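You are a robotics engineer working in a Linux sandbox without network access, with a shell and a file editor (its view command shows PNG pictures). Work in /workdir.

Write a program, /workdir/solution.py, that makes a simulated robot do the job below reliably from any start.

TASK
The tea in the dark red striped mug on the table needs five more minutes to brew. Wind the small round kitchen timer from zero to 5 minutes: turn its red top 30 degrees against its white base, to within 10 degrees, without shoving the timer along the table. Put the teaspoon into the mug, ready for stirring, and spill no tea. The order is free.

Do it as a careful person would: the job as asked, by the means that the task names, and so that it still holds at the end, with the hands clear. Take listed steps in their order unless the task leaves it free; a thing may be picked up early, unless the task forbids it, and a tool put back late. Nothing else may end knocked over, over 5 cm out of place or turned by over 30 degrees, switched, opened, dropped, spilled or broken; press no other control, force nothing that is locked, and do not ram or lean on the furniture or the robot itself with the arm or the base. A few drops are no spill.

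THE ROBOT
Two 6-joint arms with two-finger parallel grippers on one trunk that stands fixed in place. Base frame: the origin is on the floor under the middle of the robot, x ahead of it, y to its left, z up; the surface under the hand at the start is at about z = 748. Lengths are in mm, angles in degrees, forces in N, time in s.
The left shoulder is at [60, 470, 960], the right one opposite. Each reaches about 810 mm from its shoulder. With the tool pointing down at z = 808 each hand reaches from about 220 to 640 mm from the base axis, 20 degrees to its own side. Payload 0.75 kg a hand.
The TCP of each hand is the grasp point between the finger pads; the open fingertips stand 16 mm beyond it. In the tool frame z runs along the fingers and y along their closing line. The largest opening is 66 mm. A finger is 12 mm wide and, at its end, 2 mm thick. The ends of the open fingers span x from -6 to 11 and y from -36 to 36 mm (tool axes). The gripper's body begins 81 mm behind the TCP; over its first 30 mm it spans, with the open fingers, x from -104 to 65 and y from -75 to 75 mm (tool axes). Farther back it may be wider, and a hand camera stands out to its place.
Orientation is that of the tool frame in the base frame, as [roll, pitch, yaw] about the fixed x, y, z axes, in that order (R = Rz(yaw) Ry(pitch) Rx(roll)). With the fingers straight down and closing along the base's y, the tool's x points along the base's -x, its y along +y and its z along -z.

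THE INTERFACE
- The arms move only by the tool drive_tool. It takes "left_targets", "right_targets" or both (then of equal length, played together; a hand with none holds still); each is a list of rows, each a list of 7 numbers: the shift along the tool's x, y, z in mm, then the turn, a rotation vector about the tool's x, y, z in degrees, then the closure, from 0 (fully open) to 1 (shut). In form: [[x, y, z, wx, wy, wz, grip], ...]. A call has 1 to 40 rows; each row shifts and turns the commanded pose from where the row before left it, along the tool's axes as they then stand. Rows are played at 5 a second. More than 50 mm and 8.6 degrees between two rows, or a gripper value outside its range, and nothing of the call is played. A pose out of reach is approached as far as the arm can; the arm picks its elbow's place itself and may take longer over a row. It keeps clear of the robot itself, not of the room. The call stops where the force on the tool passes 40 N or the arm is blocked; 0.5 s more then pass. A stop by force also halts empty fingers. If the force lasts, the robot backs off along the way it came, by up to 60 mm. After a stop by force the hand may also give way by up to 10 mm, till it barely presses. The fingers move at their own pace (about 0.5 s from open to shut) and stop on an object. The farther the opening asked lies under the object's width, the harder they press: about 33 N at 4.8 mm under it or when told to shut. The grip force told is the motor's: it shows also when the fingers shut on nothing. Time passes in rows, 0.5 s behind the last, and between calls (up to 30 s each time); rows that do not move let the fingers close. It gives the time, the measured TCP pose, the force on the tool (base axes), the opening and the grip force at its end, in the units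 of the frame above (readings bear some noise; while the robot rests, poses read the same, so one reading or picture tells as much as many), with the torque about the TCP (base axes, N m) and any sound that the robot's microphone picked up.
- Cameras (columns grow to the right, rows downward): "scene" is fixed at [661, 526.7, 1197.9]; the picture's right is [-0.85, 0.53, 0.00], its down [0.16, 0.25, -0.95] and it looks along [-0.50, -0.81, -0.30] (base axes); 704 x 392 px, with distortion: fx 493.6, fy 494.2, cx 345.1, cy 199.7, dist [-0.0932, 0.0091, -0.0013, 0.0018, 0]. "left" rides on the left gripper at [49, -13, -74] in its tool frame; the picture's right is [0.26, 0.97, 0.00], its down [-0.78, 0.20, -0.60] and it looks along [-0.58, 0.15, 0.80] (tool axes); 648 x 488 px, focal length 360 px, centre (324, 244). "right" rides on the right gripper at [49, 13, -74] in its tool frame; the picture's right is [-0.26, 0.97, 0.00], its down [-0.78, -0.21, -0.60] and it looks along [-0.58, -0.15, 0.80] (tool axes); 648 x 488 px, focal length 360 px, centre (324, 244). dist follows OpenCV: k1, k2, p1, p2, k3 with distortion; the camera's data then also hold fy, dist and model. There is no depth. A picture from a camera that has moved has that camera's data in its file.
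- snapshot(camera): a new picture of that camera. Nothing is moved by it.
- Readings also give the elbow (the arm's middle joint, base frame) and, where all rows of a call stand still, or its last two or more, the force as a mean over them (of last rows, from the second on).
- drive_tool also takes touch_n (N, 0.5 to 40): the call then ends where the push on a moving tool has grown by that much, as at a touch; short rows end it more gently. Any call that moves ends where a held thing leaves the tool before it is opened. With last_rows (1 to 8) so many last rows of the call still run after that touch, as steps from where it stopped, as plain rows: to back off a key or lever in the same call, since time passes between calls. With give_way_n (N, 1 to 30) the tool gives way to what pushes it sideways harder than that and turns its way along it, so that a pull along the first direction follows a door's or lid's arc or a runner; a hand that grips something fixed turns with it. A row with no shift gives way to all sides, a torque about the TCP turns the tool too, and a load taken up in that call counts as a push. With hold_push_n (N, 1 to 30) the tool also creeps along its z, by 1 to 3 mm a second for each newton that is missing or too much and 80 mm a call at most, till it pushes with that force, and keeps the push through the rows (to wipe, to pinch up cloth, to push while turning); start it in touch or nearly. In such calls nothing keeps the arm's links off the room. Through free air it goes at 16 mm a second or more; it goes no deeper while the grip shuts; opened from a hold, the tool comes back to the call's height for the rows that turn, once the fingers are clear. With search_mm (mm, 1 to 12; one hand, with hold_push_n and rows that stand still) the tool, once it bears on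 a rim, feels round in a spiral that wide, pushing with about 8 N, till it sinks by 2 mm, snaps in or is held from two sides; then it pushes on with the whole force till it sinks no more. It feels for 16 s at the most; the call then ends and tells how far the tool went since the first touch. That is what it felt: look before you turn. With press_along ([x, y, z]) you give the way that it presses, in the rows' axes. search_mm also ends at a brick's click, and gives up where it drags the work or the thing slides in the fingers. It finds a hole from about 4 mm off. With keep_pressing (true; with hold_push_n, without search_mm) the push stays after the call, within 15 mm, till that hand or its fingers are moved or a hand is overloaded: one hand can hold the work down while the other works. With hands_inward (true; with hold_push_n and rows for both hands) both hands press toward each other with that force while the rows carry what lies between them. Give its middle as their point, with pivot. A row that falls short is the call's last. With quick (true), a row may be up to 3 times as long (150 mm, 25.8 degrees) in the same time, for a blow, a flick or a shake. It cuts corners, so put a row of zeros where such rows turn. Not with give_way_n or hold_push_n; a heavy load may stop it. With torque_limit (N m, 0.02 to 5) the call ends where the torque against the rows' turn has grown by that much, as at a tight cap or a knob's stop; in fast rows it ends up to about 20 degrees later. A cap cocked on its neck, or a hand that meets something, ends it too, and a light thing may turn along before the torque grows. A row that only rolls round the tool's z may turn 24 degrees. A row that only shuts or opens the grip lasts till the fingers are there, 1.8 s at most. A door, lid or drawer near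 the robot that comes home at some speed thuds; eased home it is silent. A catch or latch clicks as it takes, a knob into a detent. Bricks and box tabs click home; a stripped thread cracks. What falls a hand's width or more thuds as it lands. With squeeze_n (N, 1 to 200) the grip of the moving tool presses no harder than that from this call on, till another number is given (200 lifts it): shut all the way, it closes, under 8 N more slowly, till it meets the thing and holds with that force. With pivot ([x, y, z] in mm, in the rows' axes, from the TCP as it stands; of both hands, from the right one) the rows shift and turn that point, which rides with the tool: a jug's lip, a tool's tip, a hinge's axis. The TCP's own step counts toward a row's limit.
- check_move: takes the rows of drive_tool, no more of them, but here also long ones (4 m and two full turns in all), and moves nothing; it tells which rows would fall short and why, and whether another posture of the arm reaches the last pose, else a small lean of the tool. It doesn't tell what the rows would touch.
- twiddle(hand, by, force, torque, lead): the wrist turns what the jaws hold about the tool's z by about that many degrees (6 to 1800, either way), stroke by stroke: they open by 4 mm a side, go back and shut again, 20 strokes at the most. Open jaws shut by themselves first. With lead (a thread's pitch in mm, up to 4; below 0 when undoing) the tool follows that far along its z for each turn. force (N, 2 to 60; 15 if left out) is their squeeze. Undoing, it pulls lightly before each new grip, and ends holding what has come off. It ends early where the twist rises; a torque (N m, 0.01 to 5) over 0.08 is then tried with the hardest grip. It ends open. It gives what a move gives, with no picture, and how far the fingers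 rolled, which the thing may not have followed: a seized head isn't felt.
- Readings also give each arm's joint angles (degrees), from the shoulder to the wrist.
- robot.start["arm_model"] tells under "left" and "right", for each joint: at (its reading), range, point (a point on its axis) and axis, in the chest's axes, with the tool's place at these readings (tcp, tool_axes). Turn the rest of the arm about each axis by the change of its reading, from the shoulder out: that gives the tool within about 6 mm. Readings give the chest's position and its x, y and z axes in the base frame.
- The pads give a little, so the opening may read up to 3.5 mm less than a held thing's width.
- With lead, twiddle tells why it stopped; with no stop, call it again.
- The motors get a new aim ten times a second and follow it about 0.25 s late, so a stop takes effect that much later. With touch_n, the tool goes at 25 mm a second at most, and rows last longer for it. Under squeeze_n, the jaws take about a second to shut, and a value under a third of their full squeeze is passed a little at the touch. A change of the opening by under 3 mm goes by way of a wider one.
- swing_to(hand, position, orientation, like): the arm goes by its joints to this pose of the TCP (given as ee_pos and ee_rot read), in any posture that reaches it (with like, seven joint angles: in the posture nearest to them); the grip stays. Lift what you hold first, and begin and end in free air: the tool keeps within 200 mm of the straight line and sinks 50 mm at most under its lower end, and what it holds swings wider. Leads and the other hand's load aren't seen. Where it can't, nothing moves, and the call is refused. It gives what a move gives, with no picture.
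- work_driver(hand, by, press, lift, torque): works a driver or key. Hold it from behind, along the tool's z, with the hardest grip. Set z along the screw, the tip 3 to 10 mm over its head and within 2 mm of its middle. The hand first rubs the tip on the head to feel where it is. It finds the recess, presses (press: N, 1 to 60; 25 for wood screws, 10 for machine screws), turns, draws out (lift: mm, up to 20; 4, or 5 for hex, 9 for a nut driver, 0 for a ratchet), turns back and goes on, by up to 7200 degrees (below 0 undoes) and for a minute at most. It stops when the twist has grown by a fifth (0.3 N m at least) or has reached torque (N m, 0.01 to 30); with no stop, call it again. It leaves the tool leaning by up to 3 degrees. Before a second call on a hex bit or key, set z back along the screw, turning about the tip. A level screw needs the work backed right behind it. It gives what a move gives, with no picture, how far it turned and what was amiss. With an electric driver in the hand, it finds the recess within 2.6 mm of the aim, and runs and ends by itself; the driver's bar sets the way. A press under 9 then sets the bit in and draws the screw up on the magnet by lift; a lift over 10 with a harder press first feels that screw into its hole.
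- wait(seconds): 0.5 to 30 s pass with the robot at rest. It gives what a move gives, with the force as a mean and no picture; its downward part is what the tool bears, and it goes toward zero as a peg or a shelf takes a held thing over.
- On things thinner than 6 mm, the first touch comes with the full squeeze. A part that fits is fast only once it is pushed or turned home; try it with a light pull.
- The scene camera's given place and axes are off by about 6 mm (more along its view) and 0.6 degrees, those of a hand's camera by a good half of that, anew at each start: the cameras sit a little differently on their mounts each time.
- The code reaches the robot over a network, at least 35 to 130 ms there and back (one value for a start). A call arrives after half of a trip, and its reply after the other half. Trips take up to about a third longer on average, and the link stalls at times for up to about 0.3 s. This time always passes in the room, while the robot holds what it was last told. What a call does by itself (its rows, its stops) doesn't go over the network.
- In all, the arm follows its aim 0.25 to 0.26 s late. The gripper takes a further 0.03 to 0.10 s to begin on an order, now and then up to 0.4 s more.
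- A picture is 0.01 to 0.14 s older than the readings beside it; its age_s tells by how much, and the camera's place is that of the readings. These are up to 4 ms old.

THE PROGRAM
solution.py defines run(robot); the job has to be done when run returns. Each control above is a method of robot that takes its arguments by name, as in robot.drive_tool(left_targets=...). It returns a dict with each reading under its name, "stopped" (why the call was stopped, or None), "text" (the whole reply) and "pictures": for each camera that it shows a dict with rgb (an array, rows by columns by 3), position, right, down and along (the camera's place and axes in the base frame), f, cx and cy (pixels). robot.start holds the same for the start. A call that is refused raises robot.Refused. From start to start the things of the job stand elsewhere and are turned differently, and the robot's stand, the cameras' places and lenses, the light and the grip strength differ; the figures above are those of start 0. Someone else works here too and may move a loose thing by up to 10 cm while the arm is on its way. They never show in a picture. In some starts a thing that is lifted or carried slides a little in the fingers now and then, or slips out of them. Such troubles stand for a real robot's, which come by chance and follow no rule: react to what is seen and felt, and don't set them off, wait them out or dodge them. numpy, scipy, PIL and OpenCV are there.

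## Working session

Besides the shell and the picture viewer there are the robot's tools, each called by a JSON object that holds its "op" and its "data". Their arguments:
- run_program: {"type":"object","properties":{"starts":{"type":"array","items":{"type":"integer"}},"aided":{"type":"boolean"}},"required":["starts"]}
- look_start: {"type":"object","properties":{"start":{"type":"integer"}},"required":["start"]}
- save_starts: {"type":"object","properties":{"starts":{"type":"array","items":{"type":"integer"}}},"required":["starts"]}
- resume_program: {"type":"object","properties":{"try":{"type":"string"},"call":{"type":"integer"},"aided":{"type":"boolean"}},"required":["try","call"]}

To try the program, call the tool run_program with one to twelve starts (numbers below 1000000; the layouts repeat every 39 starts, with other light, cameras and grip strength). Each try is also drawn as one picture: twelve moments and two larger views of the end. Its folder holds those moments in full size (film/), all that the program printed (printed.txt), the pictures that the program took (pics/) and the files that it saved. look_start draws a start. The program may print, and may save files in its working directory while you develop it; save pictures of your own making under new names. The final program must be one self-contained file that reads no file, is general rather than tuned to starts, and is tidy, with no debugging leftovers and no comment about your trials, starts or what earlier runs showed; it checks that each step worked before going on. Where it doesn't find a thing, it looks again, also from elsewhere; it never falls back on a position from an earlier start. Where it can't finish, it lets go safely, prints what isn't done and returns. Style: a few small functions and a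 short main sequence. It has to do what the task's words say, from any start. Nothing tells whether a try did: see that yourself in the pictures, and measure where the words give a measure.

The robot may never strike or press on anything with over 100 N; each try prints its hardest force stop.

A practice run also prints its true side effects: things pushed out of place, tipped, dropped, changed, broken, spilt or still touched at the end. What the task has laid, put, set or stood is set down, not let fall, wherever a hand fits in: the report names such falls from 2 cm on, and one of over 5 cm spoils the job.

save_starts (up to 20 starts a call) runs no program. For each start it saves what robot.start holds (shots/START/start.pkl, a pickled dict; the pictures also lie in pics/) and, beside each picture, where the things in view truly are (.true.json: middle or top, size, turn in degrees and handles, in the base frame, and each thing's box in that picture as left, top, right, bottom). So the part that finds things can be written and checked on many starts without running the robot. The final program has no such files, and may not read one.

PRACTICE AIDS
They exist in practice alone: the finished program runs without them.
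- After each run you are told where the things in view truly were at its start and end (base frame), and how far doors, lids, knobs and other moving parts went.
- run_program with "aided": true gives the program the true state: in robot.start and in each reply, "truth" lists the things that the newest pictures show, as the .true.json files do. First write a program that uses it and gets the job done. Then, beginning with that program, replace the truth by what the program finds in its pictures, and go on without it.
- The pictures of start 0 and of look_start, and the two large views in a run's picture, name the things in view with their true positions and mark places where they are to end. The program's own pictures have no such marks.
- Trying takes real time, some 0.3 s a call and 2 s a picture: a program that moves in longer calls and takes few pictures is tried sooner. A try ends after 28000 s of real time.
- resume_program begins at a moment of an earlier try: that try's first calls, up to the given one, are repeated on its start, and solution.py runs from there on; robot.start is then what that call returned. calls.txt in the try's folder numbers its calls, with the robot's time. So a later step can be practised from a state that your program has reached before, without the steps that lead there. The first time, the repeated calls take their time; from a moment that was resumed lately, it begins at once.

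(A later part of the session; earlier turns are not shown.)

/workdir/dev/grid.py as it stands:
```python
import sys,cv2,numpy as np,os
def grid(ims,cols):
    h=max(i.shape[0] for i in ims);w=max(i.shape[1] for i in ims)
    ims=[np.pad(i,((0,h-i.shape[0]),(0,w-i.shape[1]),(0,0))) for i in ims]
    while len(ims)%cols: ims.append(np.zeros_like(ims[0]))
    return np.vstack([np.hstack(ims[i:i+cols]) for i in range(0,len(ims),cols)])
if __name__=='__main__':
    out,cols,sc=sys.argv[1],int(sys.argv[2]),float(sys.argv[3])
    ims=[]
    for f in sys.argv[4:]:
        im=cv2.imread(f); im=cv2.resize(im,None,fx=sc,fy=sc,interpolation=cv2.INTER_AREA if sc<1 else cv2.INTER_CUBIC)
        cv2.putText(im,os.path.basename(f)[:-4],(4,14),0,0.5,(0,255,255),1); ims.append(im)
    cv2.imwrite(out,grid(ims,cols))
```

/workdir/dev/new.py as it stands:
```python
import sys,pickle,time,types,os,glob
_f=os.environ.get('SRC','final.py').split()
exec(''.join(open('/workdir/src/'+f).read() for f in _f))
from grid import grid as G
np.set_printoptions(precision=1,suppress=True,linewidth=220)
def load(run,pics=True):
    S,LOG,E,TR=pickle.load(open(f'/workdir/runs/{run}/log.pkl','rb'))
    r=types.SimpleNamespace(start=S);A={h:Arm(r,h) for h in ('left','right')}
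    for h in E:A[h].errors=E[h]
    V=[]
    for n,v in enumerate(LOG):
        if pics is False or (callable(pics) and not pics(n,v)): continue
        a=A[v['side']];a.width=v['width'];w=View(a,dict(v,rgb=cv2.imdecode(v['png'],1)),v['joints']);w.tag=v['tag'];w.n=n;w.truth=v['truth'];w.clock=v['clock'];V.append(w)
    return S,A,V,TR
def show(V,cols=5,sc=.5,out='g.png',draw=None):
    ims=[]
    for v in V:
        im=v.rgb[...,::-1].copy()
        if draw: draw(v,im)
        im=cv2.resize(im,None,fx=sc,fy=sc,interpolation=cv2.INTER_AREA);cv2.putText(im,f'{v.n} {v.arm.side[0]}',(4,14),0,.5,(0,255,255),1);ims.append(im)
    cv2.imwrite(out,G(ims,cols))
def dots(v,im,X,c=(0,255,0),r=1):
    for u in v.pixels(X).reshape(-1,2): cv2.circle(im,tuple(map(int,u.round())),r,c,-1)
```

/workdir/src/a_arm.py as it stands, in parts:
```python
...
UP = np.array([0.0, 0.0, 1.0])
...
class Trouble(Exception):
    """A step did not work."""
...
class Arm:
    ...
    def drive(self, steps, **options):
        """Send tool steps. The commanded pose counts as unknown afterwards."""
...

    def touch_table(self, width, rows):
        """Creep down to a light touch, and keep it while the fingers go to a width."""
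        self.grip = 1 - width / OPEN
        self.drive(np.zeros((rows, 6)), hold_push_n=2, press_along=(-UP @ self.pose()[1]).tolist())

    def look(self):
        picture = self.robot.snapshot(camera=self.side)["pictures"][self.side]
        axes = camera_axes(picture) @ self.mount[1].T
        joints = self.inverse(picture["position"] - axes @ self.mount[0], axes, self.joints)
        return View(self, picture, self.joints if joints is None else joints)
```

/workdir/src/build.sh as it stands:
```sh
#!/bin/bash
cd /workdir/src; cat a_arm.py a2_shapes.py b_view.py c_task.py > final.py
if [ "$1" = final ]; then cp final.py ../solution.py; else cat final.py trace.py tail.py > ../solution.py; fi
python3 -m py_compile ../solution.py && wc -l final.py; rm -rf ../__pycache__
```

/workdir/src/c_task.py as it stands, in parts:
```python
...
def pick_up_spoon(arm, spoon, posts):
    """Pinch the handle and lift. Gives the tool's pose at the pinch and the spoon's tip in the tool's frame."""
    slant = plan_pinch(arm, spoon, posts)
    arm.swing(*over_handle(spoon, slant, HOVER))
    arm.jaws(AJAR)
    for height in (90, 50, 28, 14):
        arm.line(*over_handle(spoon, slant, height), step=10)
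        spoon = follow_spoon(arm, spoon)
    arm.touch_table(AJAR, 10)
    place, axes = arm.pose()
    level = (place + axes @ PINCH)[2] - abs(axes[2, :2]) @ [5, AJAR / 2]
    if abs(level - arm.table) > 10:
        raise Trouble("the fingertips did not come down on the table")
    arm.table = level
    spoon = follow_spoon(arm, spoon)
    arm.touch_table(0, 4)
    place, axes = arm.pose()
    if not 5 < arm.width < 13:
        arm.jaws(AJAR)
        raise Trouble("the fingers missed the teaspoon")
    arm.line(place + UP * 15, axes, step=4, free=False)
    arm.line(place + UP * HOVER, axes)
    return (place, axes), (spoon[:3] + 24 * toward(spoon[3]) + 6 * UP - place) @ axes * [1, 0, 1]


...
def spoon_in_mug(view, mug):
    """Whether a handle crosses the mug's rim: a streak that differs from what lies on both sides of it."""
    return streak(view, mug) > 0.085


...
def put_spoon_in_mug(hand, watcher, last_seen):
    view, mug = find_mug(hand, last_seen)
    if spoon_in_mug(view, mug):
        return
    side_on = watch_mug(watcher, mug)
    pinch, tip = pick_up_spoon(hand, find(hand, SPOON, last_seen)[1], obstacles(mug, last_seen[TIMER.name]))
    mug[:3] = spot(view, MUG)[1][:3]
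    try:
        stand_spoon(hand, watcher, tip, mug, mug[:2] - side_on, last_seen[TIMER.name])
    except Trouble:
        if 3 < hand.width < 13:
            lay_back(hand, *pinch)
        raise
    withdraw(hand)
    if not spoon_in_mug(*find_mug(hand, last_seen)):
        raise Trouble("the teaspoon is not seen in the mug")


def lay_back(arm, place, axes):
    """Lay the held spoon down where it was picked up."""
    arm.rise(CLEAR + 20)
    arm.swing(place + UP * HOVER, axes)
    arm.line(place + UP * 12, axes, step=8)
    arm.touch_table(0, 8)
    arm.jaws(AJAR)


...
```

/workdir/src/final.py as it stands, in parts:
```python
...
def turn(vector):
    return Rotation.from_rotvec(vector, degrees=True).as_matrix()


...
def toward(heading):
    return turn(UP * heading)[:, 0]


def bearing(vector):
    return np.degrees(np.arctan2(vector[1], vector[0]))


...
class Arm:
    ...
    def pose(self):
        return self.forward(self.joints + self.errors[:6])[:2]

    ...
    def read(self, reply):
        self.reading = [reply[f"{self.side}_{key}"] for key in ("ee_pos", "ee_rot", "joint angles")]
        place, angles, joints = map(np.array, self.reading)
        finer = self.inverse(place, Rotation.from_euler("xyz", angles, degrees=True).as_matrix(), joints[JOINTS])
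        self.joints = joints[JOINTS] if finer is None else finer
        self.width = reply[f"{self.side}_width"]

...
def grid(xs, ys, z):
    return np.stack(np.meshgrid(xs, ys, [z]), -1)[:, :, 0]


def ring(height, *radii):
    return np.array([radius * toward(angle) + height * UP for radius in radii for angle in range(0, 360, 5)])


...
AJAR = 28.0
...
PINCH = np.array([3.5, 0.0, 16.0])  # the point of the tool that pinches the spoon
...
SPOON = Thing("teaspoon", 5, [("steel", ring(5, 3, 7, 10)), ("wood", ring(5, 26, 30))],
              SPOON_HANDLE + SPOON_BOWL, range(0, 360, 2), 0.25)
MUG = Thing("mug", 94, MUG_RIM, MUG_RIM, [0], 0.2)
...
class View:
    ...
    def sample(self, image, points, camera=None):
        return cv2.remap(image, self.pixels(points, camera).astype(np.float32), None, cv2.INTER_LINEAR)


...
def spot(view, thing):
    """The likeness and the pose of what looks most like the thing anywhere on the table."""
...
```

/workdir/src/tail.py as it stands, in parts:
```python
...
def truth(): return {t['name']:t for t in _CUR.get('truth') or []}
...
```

```bash
cd /workdir/runs && grep -v -e outline -e tour -e " find " 012_start42/log.txt | sed 's/ r \[[^]]*\] / /' | cut -c1-130 | head -60; grep streak 012_start4[03]/log.txt; cd ../dev;  python3 -c "
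from new import *
S,A,V,TR=load('012_start42',lambda n,v:16<=n<34);show(V,6,.46)"
```

```text
 pick_out [16] [6] -> [ 365.5 -144.7  750.   352.6] #36 v15 t56.5
 pick_out [16] [6] -> [ 524.  -268.5  750.     1.3] #36 v15 t56.5
 pick_out [16] [6] -> [548.   63.3 750.    1. ] #36 v15 t56.5
      spot 16 mug 0.75 [ 523.4 -267.8  750.     8. ]
  find_mug r {} -> (v16,[ 523.4 -267.8  750.    80. ]) #38 v16 t68.8
  streak v16 [ 523.4 -267.8  750.    80. ] -> 0.07 #38 v16 t68.8
      spot 17 mug 0.41 [ 520.7 -284.9  750.     0.3]
  watch_mug l [ 523.4 -267.8  750.    80. ] -> [ 520.7 -284.9] #41 v17 t80.4
      spot 18 teaspoon 0.53 [ 364.3 -144.4  750.   352.8]
   plan_pinch A -> (0,-4,0) #43 v18 t83.0
      score 0.74
   follow_spoon -> [ 364.2 -145.   750.   353. ] #47 v19 t91.4
      score 0.20
   follow_spoon RAISED Trouble('the teaspoon is no longer under the hand')
  pick_up_spoon RAISED Trouble('the teaspoon is no longer under the hand')
      spot 21 mug 0.75 [ 523.6 -267.7  750.     1.3]
  find_mug r {} -> (v21,[ 523.6 -267.7  750.    80. ]) #54 v21 t104.8
  streak v21 [ 523.6 -267.7  750.    80. ] -> 0.07 #54 v21 t104.8
      spot 22 mug 0.42 [ 521.1 -285.4  750.     0.6]
  watch_mug l [ 523.6 -267.7  750.    80. ] -> [ 521.1 -285.4] #57 v22 t116.5
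      spot 23 teaspoon 0.57 [ 355.5 -215.1  750.   332. ]
   plan_pinch A -> (0,-4,0) #59 v23 t119.1
      score 0.74
   follow_spoon -> [ 355.5 -215.2  750.   332.3] #63 v24 t126.9
      score 0.62
   follow_spoon -> [ 355.5 -215.2  750.   332.5] #65 v25 t128.8
      score 0.60
   follow_spoon -> [ 356.1 -214.   750.   332. ] #67 v26 t130.5
      score 0.62
   follow_spoon -> [ 355.9 -214.5  750.   333.6] #69 v27 t131.9
      score 0.58
   follow_spoon -> [ 355.1 -215.9  754.7  332.5] #71 v28 t134.8
  pick_up_spoon RAISED Trouble('the fingers missed the teaspoon')
      spot 29 mug 0.64 [ 523.  -267.8  754.7    5.4]
  find_mug r {} -> (v29,[ 523.  -267.8  754.7   80. ]) #79 v29 t149.8
  streak v29 [ 523.  -267.8  754.7   80. ] -> 0.11 #79 v29 t149.8
 keep_trying <function put_spoon_in_mug at  r l {} -> True #80 v29 t151.0
      spot 30 timer 0.94 [547.7  63.2 750.   -0.1]
  read_scale l [547.7  63.2 750.   -0.1] -39.84 15 -> ([547.   65.6 754.5   0. ],-12.79,166.62) #86 v31 t162.4
   turn_top l [547.9  64.6 753.1   0. ] 32.09 -> None #98 v34 t177.4
  wind_by l [547.   65.6 754.5   0. ] -39.84 15 32.09 -> None #100 v34 t180.7
  read_scale l [547.   65.6 754.5   0. ] -39.84 15 -> ([544.7  65.6 754.7   0. ],15.06,164.85) #102 v35 t182.3
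 keep_trying <function wind_timer at 0x7fb0 l {} {} -> True #105 v35 t186.9
012_start40/log.txt:  streak v16 [ 502.3 -361.3  750.   148. ] -> 0.03 #38 v16 t65.0
012_start40/log.txt:  streak v25 [ 501.5 -361.   751.3  148. ] -> 0.15 #73 v25 t140.3
012_start43/log.txt:  streak v16 [ 598.4 -181.2  750.   284. ] -> 0.11 #38 v16 t68.7
```

View /workdir/dev/g.png

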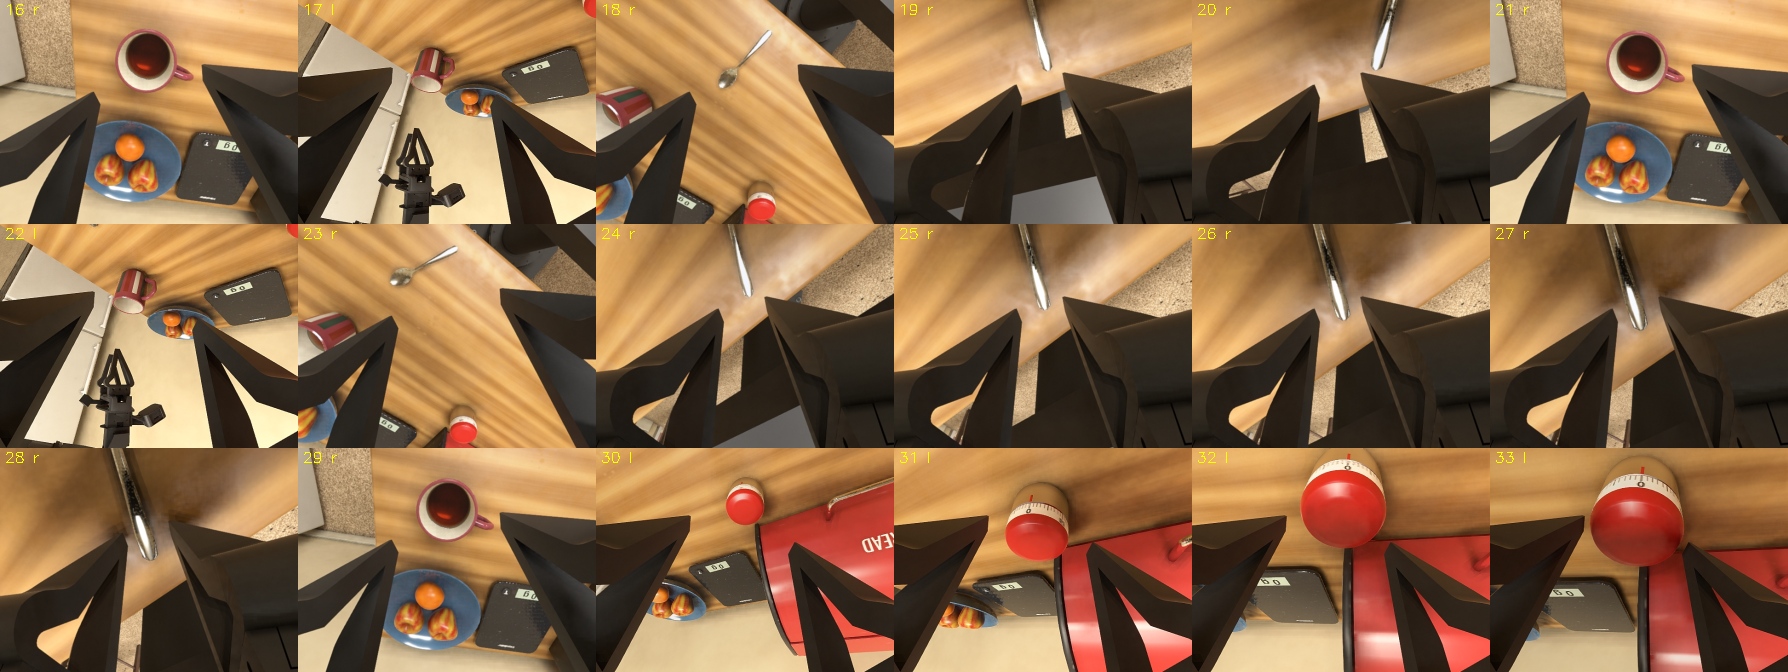

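```bash
cd /workdir/dev && cat > tq.py <<'EOF'
from new import *
np.set_printoptions(precision=2,formatter={'float':lambda x:f'{x:6.1f}'})
S,A,V,TR=load(sys.argv[1],False);a=A[sys.argv[2]];lo,hi=int(sys.argv[3]),int(sys.argv[4]);q0=a.joints
for n,k,tag,r in TR:
    if k=='snapshot':continue
    a.read(r);p,R=a.pose();F=np.array(r[a.side+'_wrist_force'])
    t={t['name']:t for t in r.get('truth',[])}.get('teaspoon')
    if lo<=n<=hi: print(n,k[:5],r['clock'],p+R@PINCH,'dq',(a.joints-q0).clip(-9,9)[[1,2,4]],'F',turn([0,0,-bearing(p-a.shoulder)])@F,a.width,t and (t['centre'],t['yaw'],t['tilt']))
    q0=a.joints
EOF
python3 tq.py 012_start42 right 66 75; grep -e follow_spoon -e stand_sp ../runs/012_start40/log.txt | tail -2; python3 tq.py 012_start40 right 52 72; sed -n '70p;72p' ../runs/012_start42/calls.txt | cut -c1-600
```

```text
66 drive 130.5 [ 277.7 -173.1  777.9] dq [   3.5    0.5   -3.9] F [   4.1   -1.3    6.5] 28.3 ([324.0, -200.0, 752.0], -29.0, 0)
68 drive 131.9 [ 278.2 -174.2  763.3] dq [   2.3    0.0   -1.8] F [  -1.4    0.9    5.1] 28.3 ([324.0, -200.0, 752.0], -29.0, 0)
70 drive 134.8 [ 278.2 -174.4  755.1] dq [   1.3    0.0   -1.2] F [  -2.7    0.8    6.5] 28.3 ([324.0, -200.0, 752.0], -29.0, 0)
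72 drive 136.7 [ 278.8 -174.6  752.4] dq [   0.4   -0.0   -0.4] F [  -2.8   -0.0    7.7] 0.0 ([324.0, -200.0, 752.0], -29.0, 0)
73 swing 137.5 [ 278.5 -174.6  751.7] dq [   0.1    0.0   -0.1] F [  -2.1   -0.3    5.8] 0.0 ([324.0, -201.0, 752.0], -29.0, 0)
74 drive 138.6 [ 278.4 -174.7  751.7] dq [   0.0   -0.0    0.1] F [  -0.7   -0.2    5.5] 28.0 ([329.0, -193.0, 752.0], -30.0, 0)
75 drive 141.2 [ 277.9 -175.8  873.3] dq [  -9.0   -4.9    9.0] F [  -1.3    0.1  -11.0] 28.1 ([327.0, -194.0, 752.0], -30.0, 0)
   follow_spoon r [ 538.1 -175.8  750.    -0.9] -> [ 538.1 -175.8  751.3   -0.8] #55 v23 t96.1
  stand_spoon r l [110.7   0.   18.6] [ 501.9 -361.   751.3  148. ] [15.2  1.8] None -> None #69 v24 t132.2
52 drive 93.4 [ 452.5 -175.9  764.6] dq [   2.0   -0.6   -1.1] F [ -15.7   -1.2    3.7] 27.8 ([497.0, -180.0, 752.0], 1.0, 0)
54 drive 96.1 [ 453.5 -174.5  751.7] dq [   1.6   -0.1   -1.8] F [ -10.8   -0.8    5.7] 27.8 ([497.0, -180.0, 752.0], 1.0, 0)
56 drive 98.4 [ 455.1 -173.3  751.4] dq [   0.1   -0.0   -0.5] F [  -3.2    0.1    8.4] 8.7 ([498.0, -177.0, 753.0], -1.0, 0)
57 swing 99.1 [ 455.2 -173.2  751.4] dq [   0.0   -0.0    0.0] F [  -0.7   -0.1    8.1] 8.7 ([499.0, -177.0, 753.0], -1.0, 0)
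58 drive 100.7 [ 453.0 -174.1  762.5] dq [  -1.3   -0.0    1.9] F [   1.9   -0.3   -8.6] 8.7 ([496.0, -177.0, 764.0], 0.0, 1)
59 drive 103.3 [ 455.3 -172.3  883.7] dq [  -9.0   -6.8    9.0] F [  -0.9   -0.9   -9.4] 8.7 ([500.0, -175.0, 885.0], 0.0, 1)
60 drive 108.9 [ 530.9 -316.2 1005.4] dq [  -9.0    9.0   -9.0] F [  16.3   -5.6   -0.9] 8.7 ([521.0, -340.0, 966.0], -120.0, 63)
61 drive 110.5 [ 529.7 -316.4  957.3] dq [   4.4    4.1   -2.3] F [   2.7   -0.3    5.9] 8.7 ([520.0, -340.0, 918.0], -121.0, 63)
62 drive 116.7 [ 528.8 -316.1  955.5] dq [   0.1    0.1    0.0] F [  -1.3    0.3    4.3] 8.7 ([519.0, -340.0, 917.0], -121.0, 63)
64 drive 123.2 [ 528.3 -316.1  954.2] dq [   0.1    0.2   -0.0] F [  -1.4    0.5    3.2] 8.7 ([518.0, -339.0, 915.0], -122.0, 63)
65 drive 124.5 [ 529.7 -315.6  933.0] dq [   2.6    1.2   -0.8] F [   2.6   -2.7    5.6] 8.7 ([519.0, -339.0, 894.0], -121.0, 63)
66 drive 127.1 [ 521.7 -328.7  869.0] dq [   7.3    4.1   -0.2] F [   3.3   -0.3    5.1] 8.7 ([511.0, -352.0, 830.0], -121.0, 63)
67 drive 128.7 [ 520.1 -332.5  856.6] dq [   1.7    0.6    0.3] F [   3.4   -0.0    4.2] 8.7 ([509.0, -356.0, 818.0], -121.0, 63)
68 drive 130.1 [ 519.7 -332.6  856.2] dq [  -0.0    0.0   -0.1] F [  -0.8    0.6   -0.5] 27.6 ([510.0, -352.0, 811.0], -121.0, 59)
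69 drive 132.2 [ 508.1 -355.3  889.1] dq [  -6.2    2.0    2.6] F [  12.8   -2.7   -8.5] 27.6 ([510.0, -352.0, 811.0], -121.0, 59)
70 drive 134.2 [ 508.3 -357.3  977.0] dq [  -9.0   -4.8    3.4] F [   0.8    1.1   -9.5] 27.6 ([510.0, -352.0, 811.0], -121.0, 59)
71 drive 135.2 [ 508.8 -356.9  978.9] dq [  -0.0   -0.1    0.2] F [   4.9    0.3   -7.1] 65.7 ([510.0, -352.0, 811.0], -121.0, 59)
72 drive 140.3 [ 504.3 -354.7  970.1] dq [   9.0   -9.0    9.0] F [ -25.1   -0.6   -6.5] 65.7 ([510.0, -352.0, 811.0], -121.0, 59)
70 134.8 s drive_tool
72 136.7 s drive_tool
```

```bash
cd /workdir/src && cat > ed.py <<'EOF'
def sub(f,*pairs):
    s=open('/workdir/src/'+f).read()
    for a,b in zip(pairs[::2],pairs[1::2]):
        if isinstance(a,tuple): i=s.index(a[0]); j=s.index(a[1],i+1) if a[1] else len(s); s=s[:i]+b+s[j:]
        else:
            assert s.count(a)==1,(s.count(a),a); s=s.replace(a,b)
    open('/workdir/src/'+f,'w').write(s)
EOF
python3 - <<'EOF'
from ed import sub
sub('a_arm.py',("    def touch_table","    def look(self"),'''    def press_down(self, rows):
        """Creep down toward a light push, and tell how far the hand sank."""
        place, axes = self.pose()
        self.drive(np.zeros((rows, 6)), hold_push_n=3, press_along=(-UP @ axes).tolist())
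        return place[2] - self.pose()[0][2]

    def touch_table(self):
        if not any(self.press_down(6) < 0.7 for _ in range(8)):
            raise Trouble("the hand did not meet the table")

''')
sub('c_task.py',"arm.touch_table(AJAR, 10)","arm.touch_table()","    arm.touch_table(0, 4)\n","    arm.grip = 1.0\n    arm.press_down(4)\n","arm.touch_table(0, 8)","arm.touch_table()",
"    if spoon_in_mug(view, mug):\n        return\n","    if last_seen[SPOON.name] is None and spoon_in_mug(view, mug):\n        return\n",
"    mug[:3] = spot(view, MUG)[1][:3]\n","    mug[:3], last_seen[SPOON.name] = spot(view, MUG)[1][:3], None\n")
EOF
./build.sh
```

```text
757 final.py
```

{"op": "run_program", "data": {"starts": [43,44,45,46,47,48,49,57], "aided": true}}

```text
start 43: the program ran to its end; ended at 175 s after 101 calls; force stops 0; side effects: none; picture: runs/013_start43/film.png
truly, at the start (base frame, mm): dial middle [420.0, 114.0, 796.0], turned to 0.0 degrees (shut 0.0, open 355.0); teaspoon middle [433.0, -174.0, 752.0], turned -100.0 degrees; red mug middle [587.0, -173.0, 796.0], turned -74.0 degrees; kitchen timer middle [420.0, 114.0, 765.0], turned -31.0 degrees; lid middle [318.0, 480.0, 941.0], turned -90.0 degrees; orange juice bottle middle [318.0, 480.0, 847.0], turned -90.0 degrees
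truly, at the end (base frame, mm): dial middle [420.0, 114.0, 796.0], turned to 30.0 degrees (shut 0.0, open 355.0); teaspoon middle [591.0, -143.0, 813.0], turned -128.0 degrees; red mug middle [587.0, -173.0, 796.0], turned -74.0 degrees; kitchen timer middle [420.0, 114.0, 765.0], turned -31.0 degrees; lid middle [318.0, 480.0, 941.0], turned -90.0 degrees; bread bin lid middle [734.0, 300.0, 864.0], turned to -0.0 degrees (shut 0.0, open 78.0)
truly, parts that move: dial turns from 0 (shut) to 355 (open) degrees: 0 at the start, 0 to 31.2 on the way, 30 at the end; bread bin lid turns from 0 (shut) to 78 (open) degrees: -0 at the start, -0 to -0 on the way, -0 at the end; kitchen scale tare button slides from 0 (shut) to 2 (open) mm: -0 at the start, -0 to -0 on the way, -0 at the end

start 44: the program ran to its end; ended at 176 s after 102 calls; force stops 0; side effects: none; picture: runs/013_start44/film.png
truly, at the start (base frame, mm): dial middle [394.0, 98.0, 796.0], turned to 0.0 degrees (shut 0.0, open 355.0); teaspoon middle [388.0, -147.0, 752.0], turned -9.0 degrees; red mug middle [519.0, -191.0, 796.0], turned -84.0 degrees; kitchen timer middle [394.0, 98.0, 765.0], turned -102.0 degrees; lid middle [300.0, 376.0, 941.0], turned -90.0 degrees; orange juice bottle middle [300.0, 376.0, 847.0], turned -90.0 degrees; bread bin lid middle [634.0, 250.0, 864.0], turned to -0.0 degrees (shut 0.0, open 78.0); kitchen scale tare button middle [644.0, -125.0, 767.0], slid to -0.0 (shut 0.0, open 2.0); satsuma middle [672.0, -290.0, 783.0], turned -8.0 degrees
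truly, at the end (base frame, mm): dial middle [394.0, 98.0, 796.0], turned to 30.4 degrees (shut 0.0, open 355.0); teaspoon middle [537.0, -170.0, 815.0], turned -180.0 degrees; red mug middle [519.0, -191.0, 796.0], turned -84.0 degrees; kitchen timer middle [394.0, 98.0, 765.0], turned -102.0 degrees; lid middle [300.0, 376.0, 941.0], turned -90.0 degrees; orange juice bottle middle [300.0, 376.0, 847.0], turned -90.0 degrees; bread bin lid middle [634.0, 250.0, 864.0], turned to -0.0 degrees (shut 0.0, open 78.0); bread bin middle [701.0, 250.0, 840.0], turned -90.0 degrees; kitchen scale tare button middle [644.0, -125.0, 767.0], slid to -0.0 (shut 0.0, open 2.0)
truly, parts that move: dial turns from 0 (shut) to 355 (open) degrees: 0 at the start, 0 to 31.5 on the way, 30.4 at the end; bread bin lid turns from 0 (shut) to 78 (open) degrees: -0 at the start, -0 to -0 on the way, -0 at the end; kitchen scale tare button slides from 0 (shut) to 2 (open) mm: -0 at the start, -0 to -0 on the way, -0 at the end

start 45: the program ran to its end; ended at 241 s after 131 calls; force stops 0; side effects: none; picture: runs/013_start45/film.png
truly, at the start (base frame, mm): dial middle [387.0, 82.0, 796.0], turned to 0.0 degrees (shut 0.0, open 355.0); teaspoon middle [558.0, -82.0, 752.0], turned 18.0 degrees; red mug middle [552.0, -313.0, 796.0], turned -67.0 degrees; kitchen timer middle [387.0, 82.0, 765.0], turned -177.0 degrees; lid middle [350.0, 392.0, 941.0], turned -90.0 degrees; orange juice bottle middle [350.0, 392.0, 847.0], turned -90.0 degrees
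truly, at the end (base frame, mm): dial middle [387.0, 83.0, 796.0], turned to 31.3 degrees (shut 0.0, open 355.0); teaspoon middle [553.0, -283.0, 813.0], turned -120.0 degrees; red mug middle [552.0, -313.0, 796.0], turned -67.0 degrees; kitchen timer middle [387.0, 83.0, 765.0], turned -177.0 degrees; lid middle [350.0, 392.0, 941.0], turned -90.0 degrees; orange juice bottle middle [350.0, 392.0, 847.0], turned -90.0 degrees; bread bin lid middle [684.0, 250.0, 864.0], turned to -0.0 degrees (shut 0.0, open 78.0)
truly, parts that move: dial turns from 0 (shut) to 355 (open) degrees: 0 at the start, 0 to 32.5 on the way, 31.3 at the end; bread bin lid turns from 0 (shut) to 78 (open) degrees: -0 at the start, -0 to -0 on the way, -0 at the end; kitchen scale tare button slides from 0 (shut) to 2 (open) mm: -0 at the start, -0 to -0 on the way, -0 at the end
put_spoon_in_mug: the teaspoon is no longer under the hand

start 46: the program ran to its end; ended at 173 s after 102 calls; force stops 0; side effects: none; picture: runs/013_start46/film.png
truly, at the start (base frame, mm): dial middle [359.0, 156.0, 796.0], turned to 0.0 degrees (shut 0.0, open 355.0); teaspoon middle [337.0, -102.0, 752.0], turned -22.0 degrees; red mug middle [545.0, -198.0, 796.0], turned -131.0 degrees; lid middle [335.0, 380.0, 941.0], turned -90.0 degrees; kitchen timer middle [359.0, 156.0, 765.0], turned -87.0 degrees; orange juice bottle middle [335.0, 380.0, 847.0], turned -90.0 degrees; bread bin lid middle [735.0, 200.0, 864.0], turned to -0.0 degrees (shut 0.0, open 78.0)
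truly, at the end (base frame, mm): dial middle [359.0, 156.0, 796.0], turned to 30.2 degrees (shut 0.0, open 355.0); teaspoon middle [551.0, -168.0, 813.0], turned -70.0 degrees; red mug middle [545.0, -198.0, 796.0], turned -131.0 degrees; lid middle [335.0, 380.0, 941.0], turned -90.0 degrees; kitchen timer middle [359.0, 156.0, 765.0], turned -88.0 degrees; orange juice bottle middle [335.0, 380.0, 847.0], turned -90.0 degrees; bread bin lid middle [735.0, 200.0, 864.0], turned to -0.0 degrees (shut 0.0, open 78.0)
truly, parts that move: dial turns from 0 (shut) to 355 (open) degrees: 0 at the start, 0 to 31.2 on the way, 30.2 at the end; bread bin lid turns from 0 (shut) to 78 (open) degrees: -0 at the start, -0 to -0 on the way, -0 at the end; kitchen scale tare button slides from 0 (shut) to 2 (open) mm: -0 at the start, -0 to -0 on the way, -0 at the end

start 47: the program ran to its end; ended at 166 s after 101 calls; force stops 0; side effects: none; picture: runs/013_start47/film.png
truly, at the start (base frame, mm): dial middle [513.0, -20.0, 796.0], turned to 0.0 degrees (shut 0.0, open 355.0); teaspoon middle [327.0, -288.0, 752.0], turned -142.0 degrees; red mug middle [499.0, -327.0, 796.0], turned -54.0 degrees; lid middle [300.0, 194.0, 941.0], turned -90.0 degrees; orange juice bottle middle [300.0, 194.0, 847.0], turned -90.0 degrees; kitchen timer middle [513.0, -20.0, 765.0], turned -15.0 degrees; bread bin lid middle [634.0, 200.0, 864.0], turned to -0.0 degrees (shut 0.0, open 78.0)
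truly, at the end (base frame, mm): dial middle [513.0, -20.0, 796.0], turned to 29.0 degrees (shut 0.0, open 355.0); teaspoon middle [496.0, -303.0, 811.0], turned -122.0 degrees; red mug middle [499.0, -327.0, 796.0], turned -54.0 degrees; kitchen timer middle [513.0, -20.0, 765.0], turned -16.0 degrees; kitchen scale tare button middle [644.0, -175.0, 767.0], slid to -0.0 (shut 0.0, open 2.0); lid middle [300.0, 194.0, 941.0], turned -90.0 degrees; bread bin lid middle [634.0, 200.0, 864.0], turned to -0.0 degrees (shut 0.0, open 78.0); kitchen scale middle [730.0, -120.0, 757.0], turned -90.0 degrees; orange juice bottle middle [300.0, 194.0, 847.0], turned -90.0 degrees; satsuma middle [672.0, -340.0, 783.0], turned -8.0 degrees; bread bin middle [701.0, 200.0, 840.0], turned -90.0 degrees; apple middle [745.0, -302.0, 788.0], turned 33.0 degrees; fruit bowl middle [720.0, -340.0, 772.0], turned 90.0 degrees
truly, parts that move: dial turns from 0 (shut) to 355 (open) degrees: 0 at the start, 0 to 30 on the way, 29 at the end; bread bin lid turns from 0 (shut) to 78 (open) degrees: -0 at the start, -0 to -0 on the way, -0 at the end; kitchen scale tare button slides from 0 (shut) to 2 (open) mm: -0 at the start, -0 to -0 on the way, -0 at the end

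start 48: the program ran to its end; ended at 184 s after 101 calls; force stops 0; side effects: none; picture: runs/013_start48/film.png
truly, at the start (base frame, mm): dial middle [285.0, -36.0, 796.0], turned to 0.0 degrees (shut 0.0, open 355.0); teaspoon middle [263.0, -186.0, 752.0], turned 76.0 degrees; red mug middle [507.0, -347.0, 796.0], turned 113.0 degrees; lid middle [300.0, 323.0, 941.0], turned -90.0 degrees; orange juice bottle middle [300.0, 323.0, 847.0], turned -90.0 degrees; bread bin lid middle [635.0, 200.0, 864.0], turned to -0.0 degrees (shut 0.0, open 78.0); satsuma middle [672.0, -340.0, 783.0], turned -8.0 degrees
truly, at the end (base frame, mm): dial middle [286.0, -37.0, 796.0], turned to 30.7 degrees (shut 0.0, open 355.0); teaspoon middle [529.0, -347.0, 816.0], turned -137.0 degrees; red mug middle [507.0, -347.0, 796.0], turned 113.0 degrees; lid middle [300.0, 323.0, 941.0], turned -90.0 degrees; kitchen timer middle [286.0, -37.0, 765.0], turned 180.0 degrees; orange juice bottle middle [300.0, 323.0, 847.0], turned -90.0 degrees; kitchen scale tare button middle [644.0, -175.0, 767.0], slid to -0.0 (shut 0.0, open 2.0)
truly, parts that move: dial turns from 0 (shut) to 355 (open) degrees: 0 at the start, 0 to 31.7 on the way, 30.7 at the end; bread bin lid turns from 0 (shut) to 78 (open) degrees: -0 at the start, -0 to -0 on the way, -0 at the end; kitchen scale tare button slides from 0 (shut) to 2 (open) mm: -0 at the start, -0 to -0 on the way, -0 at the end

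start 49: the program ran to its end; ended at 165 s after 102 calls; force stops 0; side effects: none; picture: runs/013_start49/film.png
truly, at the start (base frame, mm): dial middle [300.0, 172.0, 796.0], turned to 0.0 degrees (shut 0.0, open 355.0); teaspoon middle [374.0, -131.0, 752.0], turned -91.0 degrees; red mug middle [540.0, -27.0, 796.0], turned -29.0 degrees; lid middle [287.0, 430.0, 941.0], turned -90.0 degrees; kitchen timer middle [300.0, 172.0, 765.0], turned -141.0 degrees; orange juice bottle middle [287.0, 430.0, 847.0], turned -90.0 degrees; kitchen scale tare button middle [694.0, -125.0, 767.0], slid to -0.0 (shut 0.0, open 2.0)
truly, at the end (base frame, mm): dial middle [300.0, 172.0, 796.0], turned to 28.7 degrees (shut 0.0, open 355.0); teaspoon middle [527.0, -3.0, 812.0], turned -90.0 degrees; red mug middle [540.0, -27.0, 796.0], turned -29.0 degrees; kitchen timer middle [300.0, 172.0, 765.0], turned -141.0 degrees; lid middle [287.0, 430.0, 941.0], turned -90.0 degrees; orange juice bottle middle [287.0, 430.0, 847.0], turned -90.0 degrees; bread bin lid middle [685.0, 250.0, 864.0], turned to -0.0 degrees (shut 0.0, open 78.0)
truly, parts that move: dial turns from 0 (shut) to 355 (open) degrees: 0 at the start, 0 to 29.8 on the way, 28.7 at the end; kitchen scale tare button slides from 0 (shut) to 2 (open) mm: -0 at the start, -0 to -0 on the way, -0 at the end; bread bin lid turns from 0 (shut) to 78 (open) degrees: -0 at the start, -0 to -0 on the way, -0 at the end

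start 57: the program ran to its end; ended at 162 s after 100 calls; force stops 0; side effects: none; picture: runs/013_start57/film.png
truly, at the start (base frame, mm): dial middle [528.0, 223.0, 796.0], turned to 0.0 degrees (shut 0.0, open 355.0); teaspoon middle [486.0, -92.0, 752.0], turned -175.0 degrees; red mug middle [545.0, 15.0, 796.0], turned 112.0 degrees; kitchen timer middle [528.0, 223.0, 765.0], turned 173.0 degrees; lid middle [328.0, 480.0, 941.0], turned -90.0 degrees; orange juice bottle middle [328.0, 480.0, 847.0], turned -90.0 degrees
truly, at the end (base frame, mm): dial middle [528.0, 223.0, 796.0], turned to 30.3 degrees (shut 0.0, open 355.0); teaspoon middle [555.0, 15.0, 812.0], turned -99.0 degrees; red mug middle [545.0, 15.0, 796.0], turned 112.0 degrees; kitchen timer middle [528.0, 223.0, 765.0], turned 173.0 degrees; bread bin lid middle [735.0, 300.0, 864.0], turned to -0.0 degrees (shut 0.0, open 78.0); lid middle [328.0, 480.0, 941.0], turned -90.0 degrees; orange juice bottle middle [328.0, 480.0, 847.0], turned -90.0 degrees; bread bin middle [801.0, 300.0, 840.0], turned -90.0 degrees
truly, parts that move: dial turns from 0 (shut) to 355 (open) degrees: 0 at the start, 0 to 31.3 on the way, 30.3 at the end; bread bin lid turns from 0 (shut) to 78 (open) degrees: -0 at the start, -0 to -0 on the way, -0 at the end; kitchen scale tare button slides from 0 (shut) to 2 (open) mm: -0 at the start, -0 to -0 on the way, -0 at the end
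```

```bash
cd /workdir/dev && cp ../src/final.py final_013.py && cat > sm.py <<'EOF'
from new import *
import re
for d in sorted(glob.glob('/workdir/runs/'+sys.argv[1]+'*')):
    L=open(d+'/log.txt').read();S,A,V,TR=load(os.path.basename(d),False);a=A['right']
    def mn(p): x=[float(x) for x in re.findall(p,L)]; return '/'.join(f'{v:.2f}'[1:] for v in sorted(x)[:2])
    held=[];W=[];F=0
    for n,k,tag,r in TR:
        if k=='snapshot':continue
        F=max(F,*[np.linalg.norm(r[h+'_wrist_force']) for h in A])
        a.read(r);p,R=a.pose();t={t['name']:t for t in r.get('truth',[])}.get('teaspoon')
        if 3<a.width<13:
            W.append(a.width)
            if t:
                if not held: sh=np.array([0,0,0.]);c0=None
                held.append((p,R,np.array(t['centre']),t['tilt']-np.degrees(np.arcsin(-R[2,0]))))
    s=''
    if held:
        p,R,c,_=held[0];c0=PINCH+R.T@(44.5*toward(bearing(R[:,0]))+4*UP);sh=p+R@c0-c
        D=np.array([[*(R.T@(c+sh-p)-c0),t-held[0][3]] for p,R,c,t in held]);s=D[abs(D).argmax(0),range(4)].round().astype(int)
    print(d[14:],'spoon',mn(r'teaspoon (\d\.\d+)'),'foll',mn(r'score (\S+)'),'mug',mn(r' mug (\d\.\d+)'),'tim',mn(r' timer (\d\.\d+)'),'slant',*re.findall(r'plan_pinch.*-> (\S+)',L),'h',*re.findall(r'plan_lean.*-> (\S+)',L),'w',W and (min(W),max(W)),'drift',s,'F%d'%F,'str',*re.findall(r'streak.*-> (\S+)',L),'raise',len(re.findall('RAISED',L)))
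EOF
python3 sm.py 013; cat > ts.py <<'EOF'
from new import *
ims=[];D=[]
for d in sorted(glob.glob('/workdir/runs/01[23]_*')):
    S,A,V,TR=load(os.path.basename(d),lambda n,v:v['tag'].endswith('find_mug>find'))
    for v in V:
        t=v.truth.get('teaspoon');inside=bool(t and t['centre'][2]>790)
        s,m=spot(v,MUG);
        if inside: ims.append(v.sample(v.rgb,grid(np.arange(-72,72,.5),np.arange(-72,72,.5),94)+m[:3])[...,::-1])
cv2.imwrite('g.png',G(ims,5))
EOF
python3 ts.py
```

```text
013_start43 spoon .68 foll .80/.81 mug .47/.50 tim .98 slant (0,-4,0) h 50 w (8.8, 8.8) drift [-4  8  6  2] F29 str 0.15 raise 0
013_start44 spoon .54 foll .76/.76 mug .43/.46 tim .99 slant (0,-4,0) h 0 w (8.4, 8.7) drift [-9 -2  2  3] F31 str 0.19 raise 0
013_start45 spoon .57/.78 foll .03/.73 mug .18/.27 tim .98 slant (0,-12,0) (0,-4,0) h 60 w (8.9, 8.9) drift [-5 -3  3 -1] F35 str 0.14 raise 2
013_start46 spoon .49 foll .67/.71 mug .37/.40 tim .97 slant (0,-4,0) h 110 w (8.7, 8.7) drift [-3 -3  6 -4] F33 str 0.10 raise 0
013_start47 spoon .31 foll .69/.77 mug .36/.37 tim .95 slant (0,-4,0) h 60 w (8.8, 8.8) drift [ 2 -2  1 -1] F32 str 0.15 raise 0
013_start48 spoon .56 foll .66/.68 mug .32/.32 tim .99 slant (0,-4,0) h 40 w (8.4, 8.8) drift [-16   5  15   5] F31 str 0.12 raise 0
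013_start49 spoon .70 foll .75/.80 mug .23/.23 tim .99 slant (0,-4,0) h 90 w (8.4, 8.4) drift [-2  3 -1  1] F29 str 0.17 raise 0
013_start57 spoon .55 foll .73/.78 mug .36/.37 tim .00 slant (0,4,4) h 80 w (8.7, 8.7) drift [-1 -1  2 -3] F35 str 0.18 raise 0
```

View /workdir/dev/g.png

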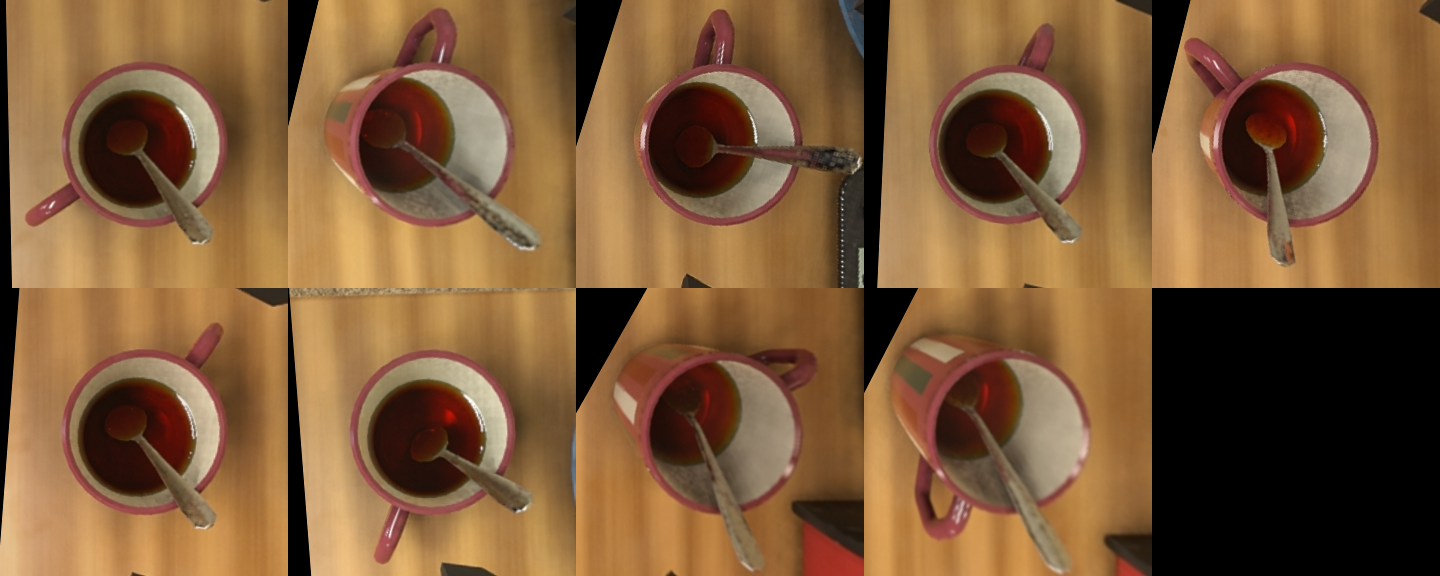

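```bash
cd /workdir/dev && cat > th.py <<'EOF'
from new import *
S,A,V,TR=load(sys.argv[1],False);a=A['right'];sh=None;print(a.errors)
for n,k,tag,r in TR:
    if k=='snapshot':continue
    a.read(r);p,R=a.pose();t={t['name']:t for t in r.get('truth',[])}.get('teaspoon')
    if 3<a.width<13 and t:
        c=np.array(t['centre'])
        if sh is None: sh=p+R@PINCH+44.5*toward(t['yaw'])+4*UP-c
        print(n,r['clock'],a.width,R.T@(c+sh-p),'world',c,'tilt',t['tilt'],round(np.degrees(np.arcsin(-R[2,0]))),'yaw',t['yaw'],round(bearing(R[:,0])),a.joints.round().astype(int))
EOF
python3 th.py 013_start48; python3 th.py 013_start44; python3 -c "
from new import *
U=[]
for r in (45,49,48,44):
    S,A,V,TR=load(f'013_start{r}',lambda n,v:'watch' in v['tag']);U+=V
def d(v,im):
    s,m=spot(v,MUG);dots(v,im,ring(94,39)[::3]+m[:3]);cv2.putText(im,f'{s:.2f}',(90,30),0,1,(0,255,255),2)
show(U,4,.66,draw=d)"
```

```text
[-0.  -0.2 -0.2 -4.9 -0.7  2.3 -0.2 -0.2  0.2 -1.  -1.1 -4.7]
58 105.5 8.8 [48.2 -1.4 15.5] world [ 264. -186.  753.] tilt 1 -4 yaw 76.0 74 [ 47  18 133   9  26 147]
59 106.3 8.8 [48.2 -1.4 15.5] world [ 264. -186.  753.] tilt 1 -4 yaw 76.0 74 [ 47  18 133   9  26 147]
60 107.9 8.8 [48.8 -1.1 16.1] world [ 266. -185.  769.] tilt 0 -5 yaw 76.0 74 [ 47  15 133   9  29 148]
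61 110.3 8.8 [49.4 -0.3 16.3] world [ 267. -186.  889.] tilt 0 -5 yaw 76.0 74 [ 47  -4 126   7  54 150]
62 117.7 8.4 [32.6  6.4 29.4] world [ 542. -334.  971.] tilt 68 58 yaw -138.0 -140 [  2   6 110  75  34 -92]
63 119.1 8.4 [33.5  6.1 29.2] world [ 541. -334.  926.] tilt 68 58 yaw -138.0 -140 [   2   11  114   88   33 -106]
64 125.1 8.4 [33.1  5.5 28.6] world [ 540. -335.  924.] tilt 68 58 yaw -139.0 -140 [   2   11  114   88   33 -107]
66 131.4 8.4 [33.3  5.8 29.5] world [ 540. -335.  922.] tilt 68 58 yaw -139.0 -141 [   2   11  114   88   33 -107]
67 132.8 8.4 [33.1  6.4 29.1] world [ 542. -334.  902.] tilt 68 59 yaw -137.0 -139 [   2   13  115   96   33 -116]
68 135.4 8.4 [34.   5.6 28.7] world [ 530. -346.  836.] tilt 68 59 yaw -138.0 -140 [   0   21  121  113   36 -138]
69 137.1 8.4 [33.6  6.1 28.1] world [ 527. -348.  823.] tilt 68 58 yaw -138.0 -140 [   0   23  121  116   36 -141]
[ 0.  -0.2  0.6  0.1 -2.3 -3.3  0.  -0.1 -0.1  1.9  1.7  1.6]
58 97.2 8.7 [48.2 -0.4 15.3] world [ 388. -147.  752.] tilt 0 -4 yaw -9.0 -10 [  51   34  101   -6   45 -112]
59 98.0 8.7 [48.2 -0.4 15.3] world [ 388. -147.  752.] tilt 0 -4 yaw -9.0 -10 [  51   34  101   -6   45 -112]
60 99.5 8.7 [48.8 -0.5 14.6] world [ 388. -147.  766.] tilt 0 -4 yaw -9.0 -10 [  51   32  101   -5   47 -112]
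61 102.1 8.7 [48.5  0.4 14.4] world [ 388. -148.  886.] tilt 0 -4 yaw -9.0 -10 [  51   20   95   -4   66 -114]
62 109.9 8.7 [43.5 -1.9 16.8] world [ 553. -176.  965.] tilt 64 58 yaw 179.0 180 [ 41  22  88 -63  41  85]
63 111.2 8.4 [39.7 -2.  17.6] world [ 558. -176.  929.] tilt 65 59 yaw 178.0 179 [ 41  25  91 -72  39  96]
64 115.8 8.4 [40.2 -1.6 17.5] world [ 557. -176.  927.] tilt 65 59 yaw 178.0 179 [ 41  25  91 -72  39  96]
66 120.7 8.4 [40.2 -2.  17.5] world [ 557. -176.  926.] tilt 65 58 yaw 178.0 179 [ 41  25  91 -72  39  96]
67 122.3 8.4 [39.2 -2.  17.4] world [ 558. -176.  904.] tilt 65 59 yaw 179.0 180 [ 41  27  92 -77  38 102]
68 124.9 8.4 [39.9 -0.9 17.7] world [ 540. -172.  838.] tilt 65 58 yaw 179.0 180 [ 43  32  98 -92  37 121]
69 126.4 8.4 [39.5 -1.  17.9] world [ 537. -171.  824.] tilt 66 59 yaw 179.0 180 [ 43  34  99 -95  38 126]
```

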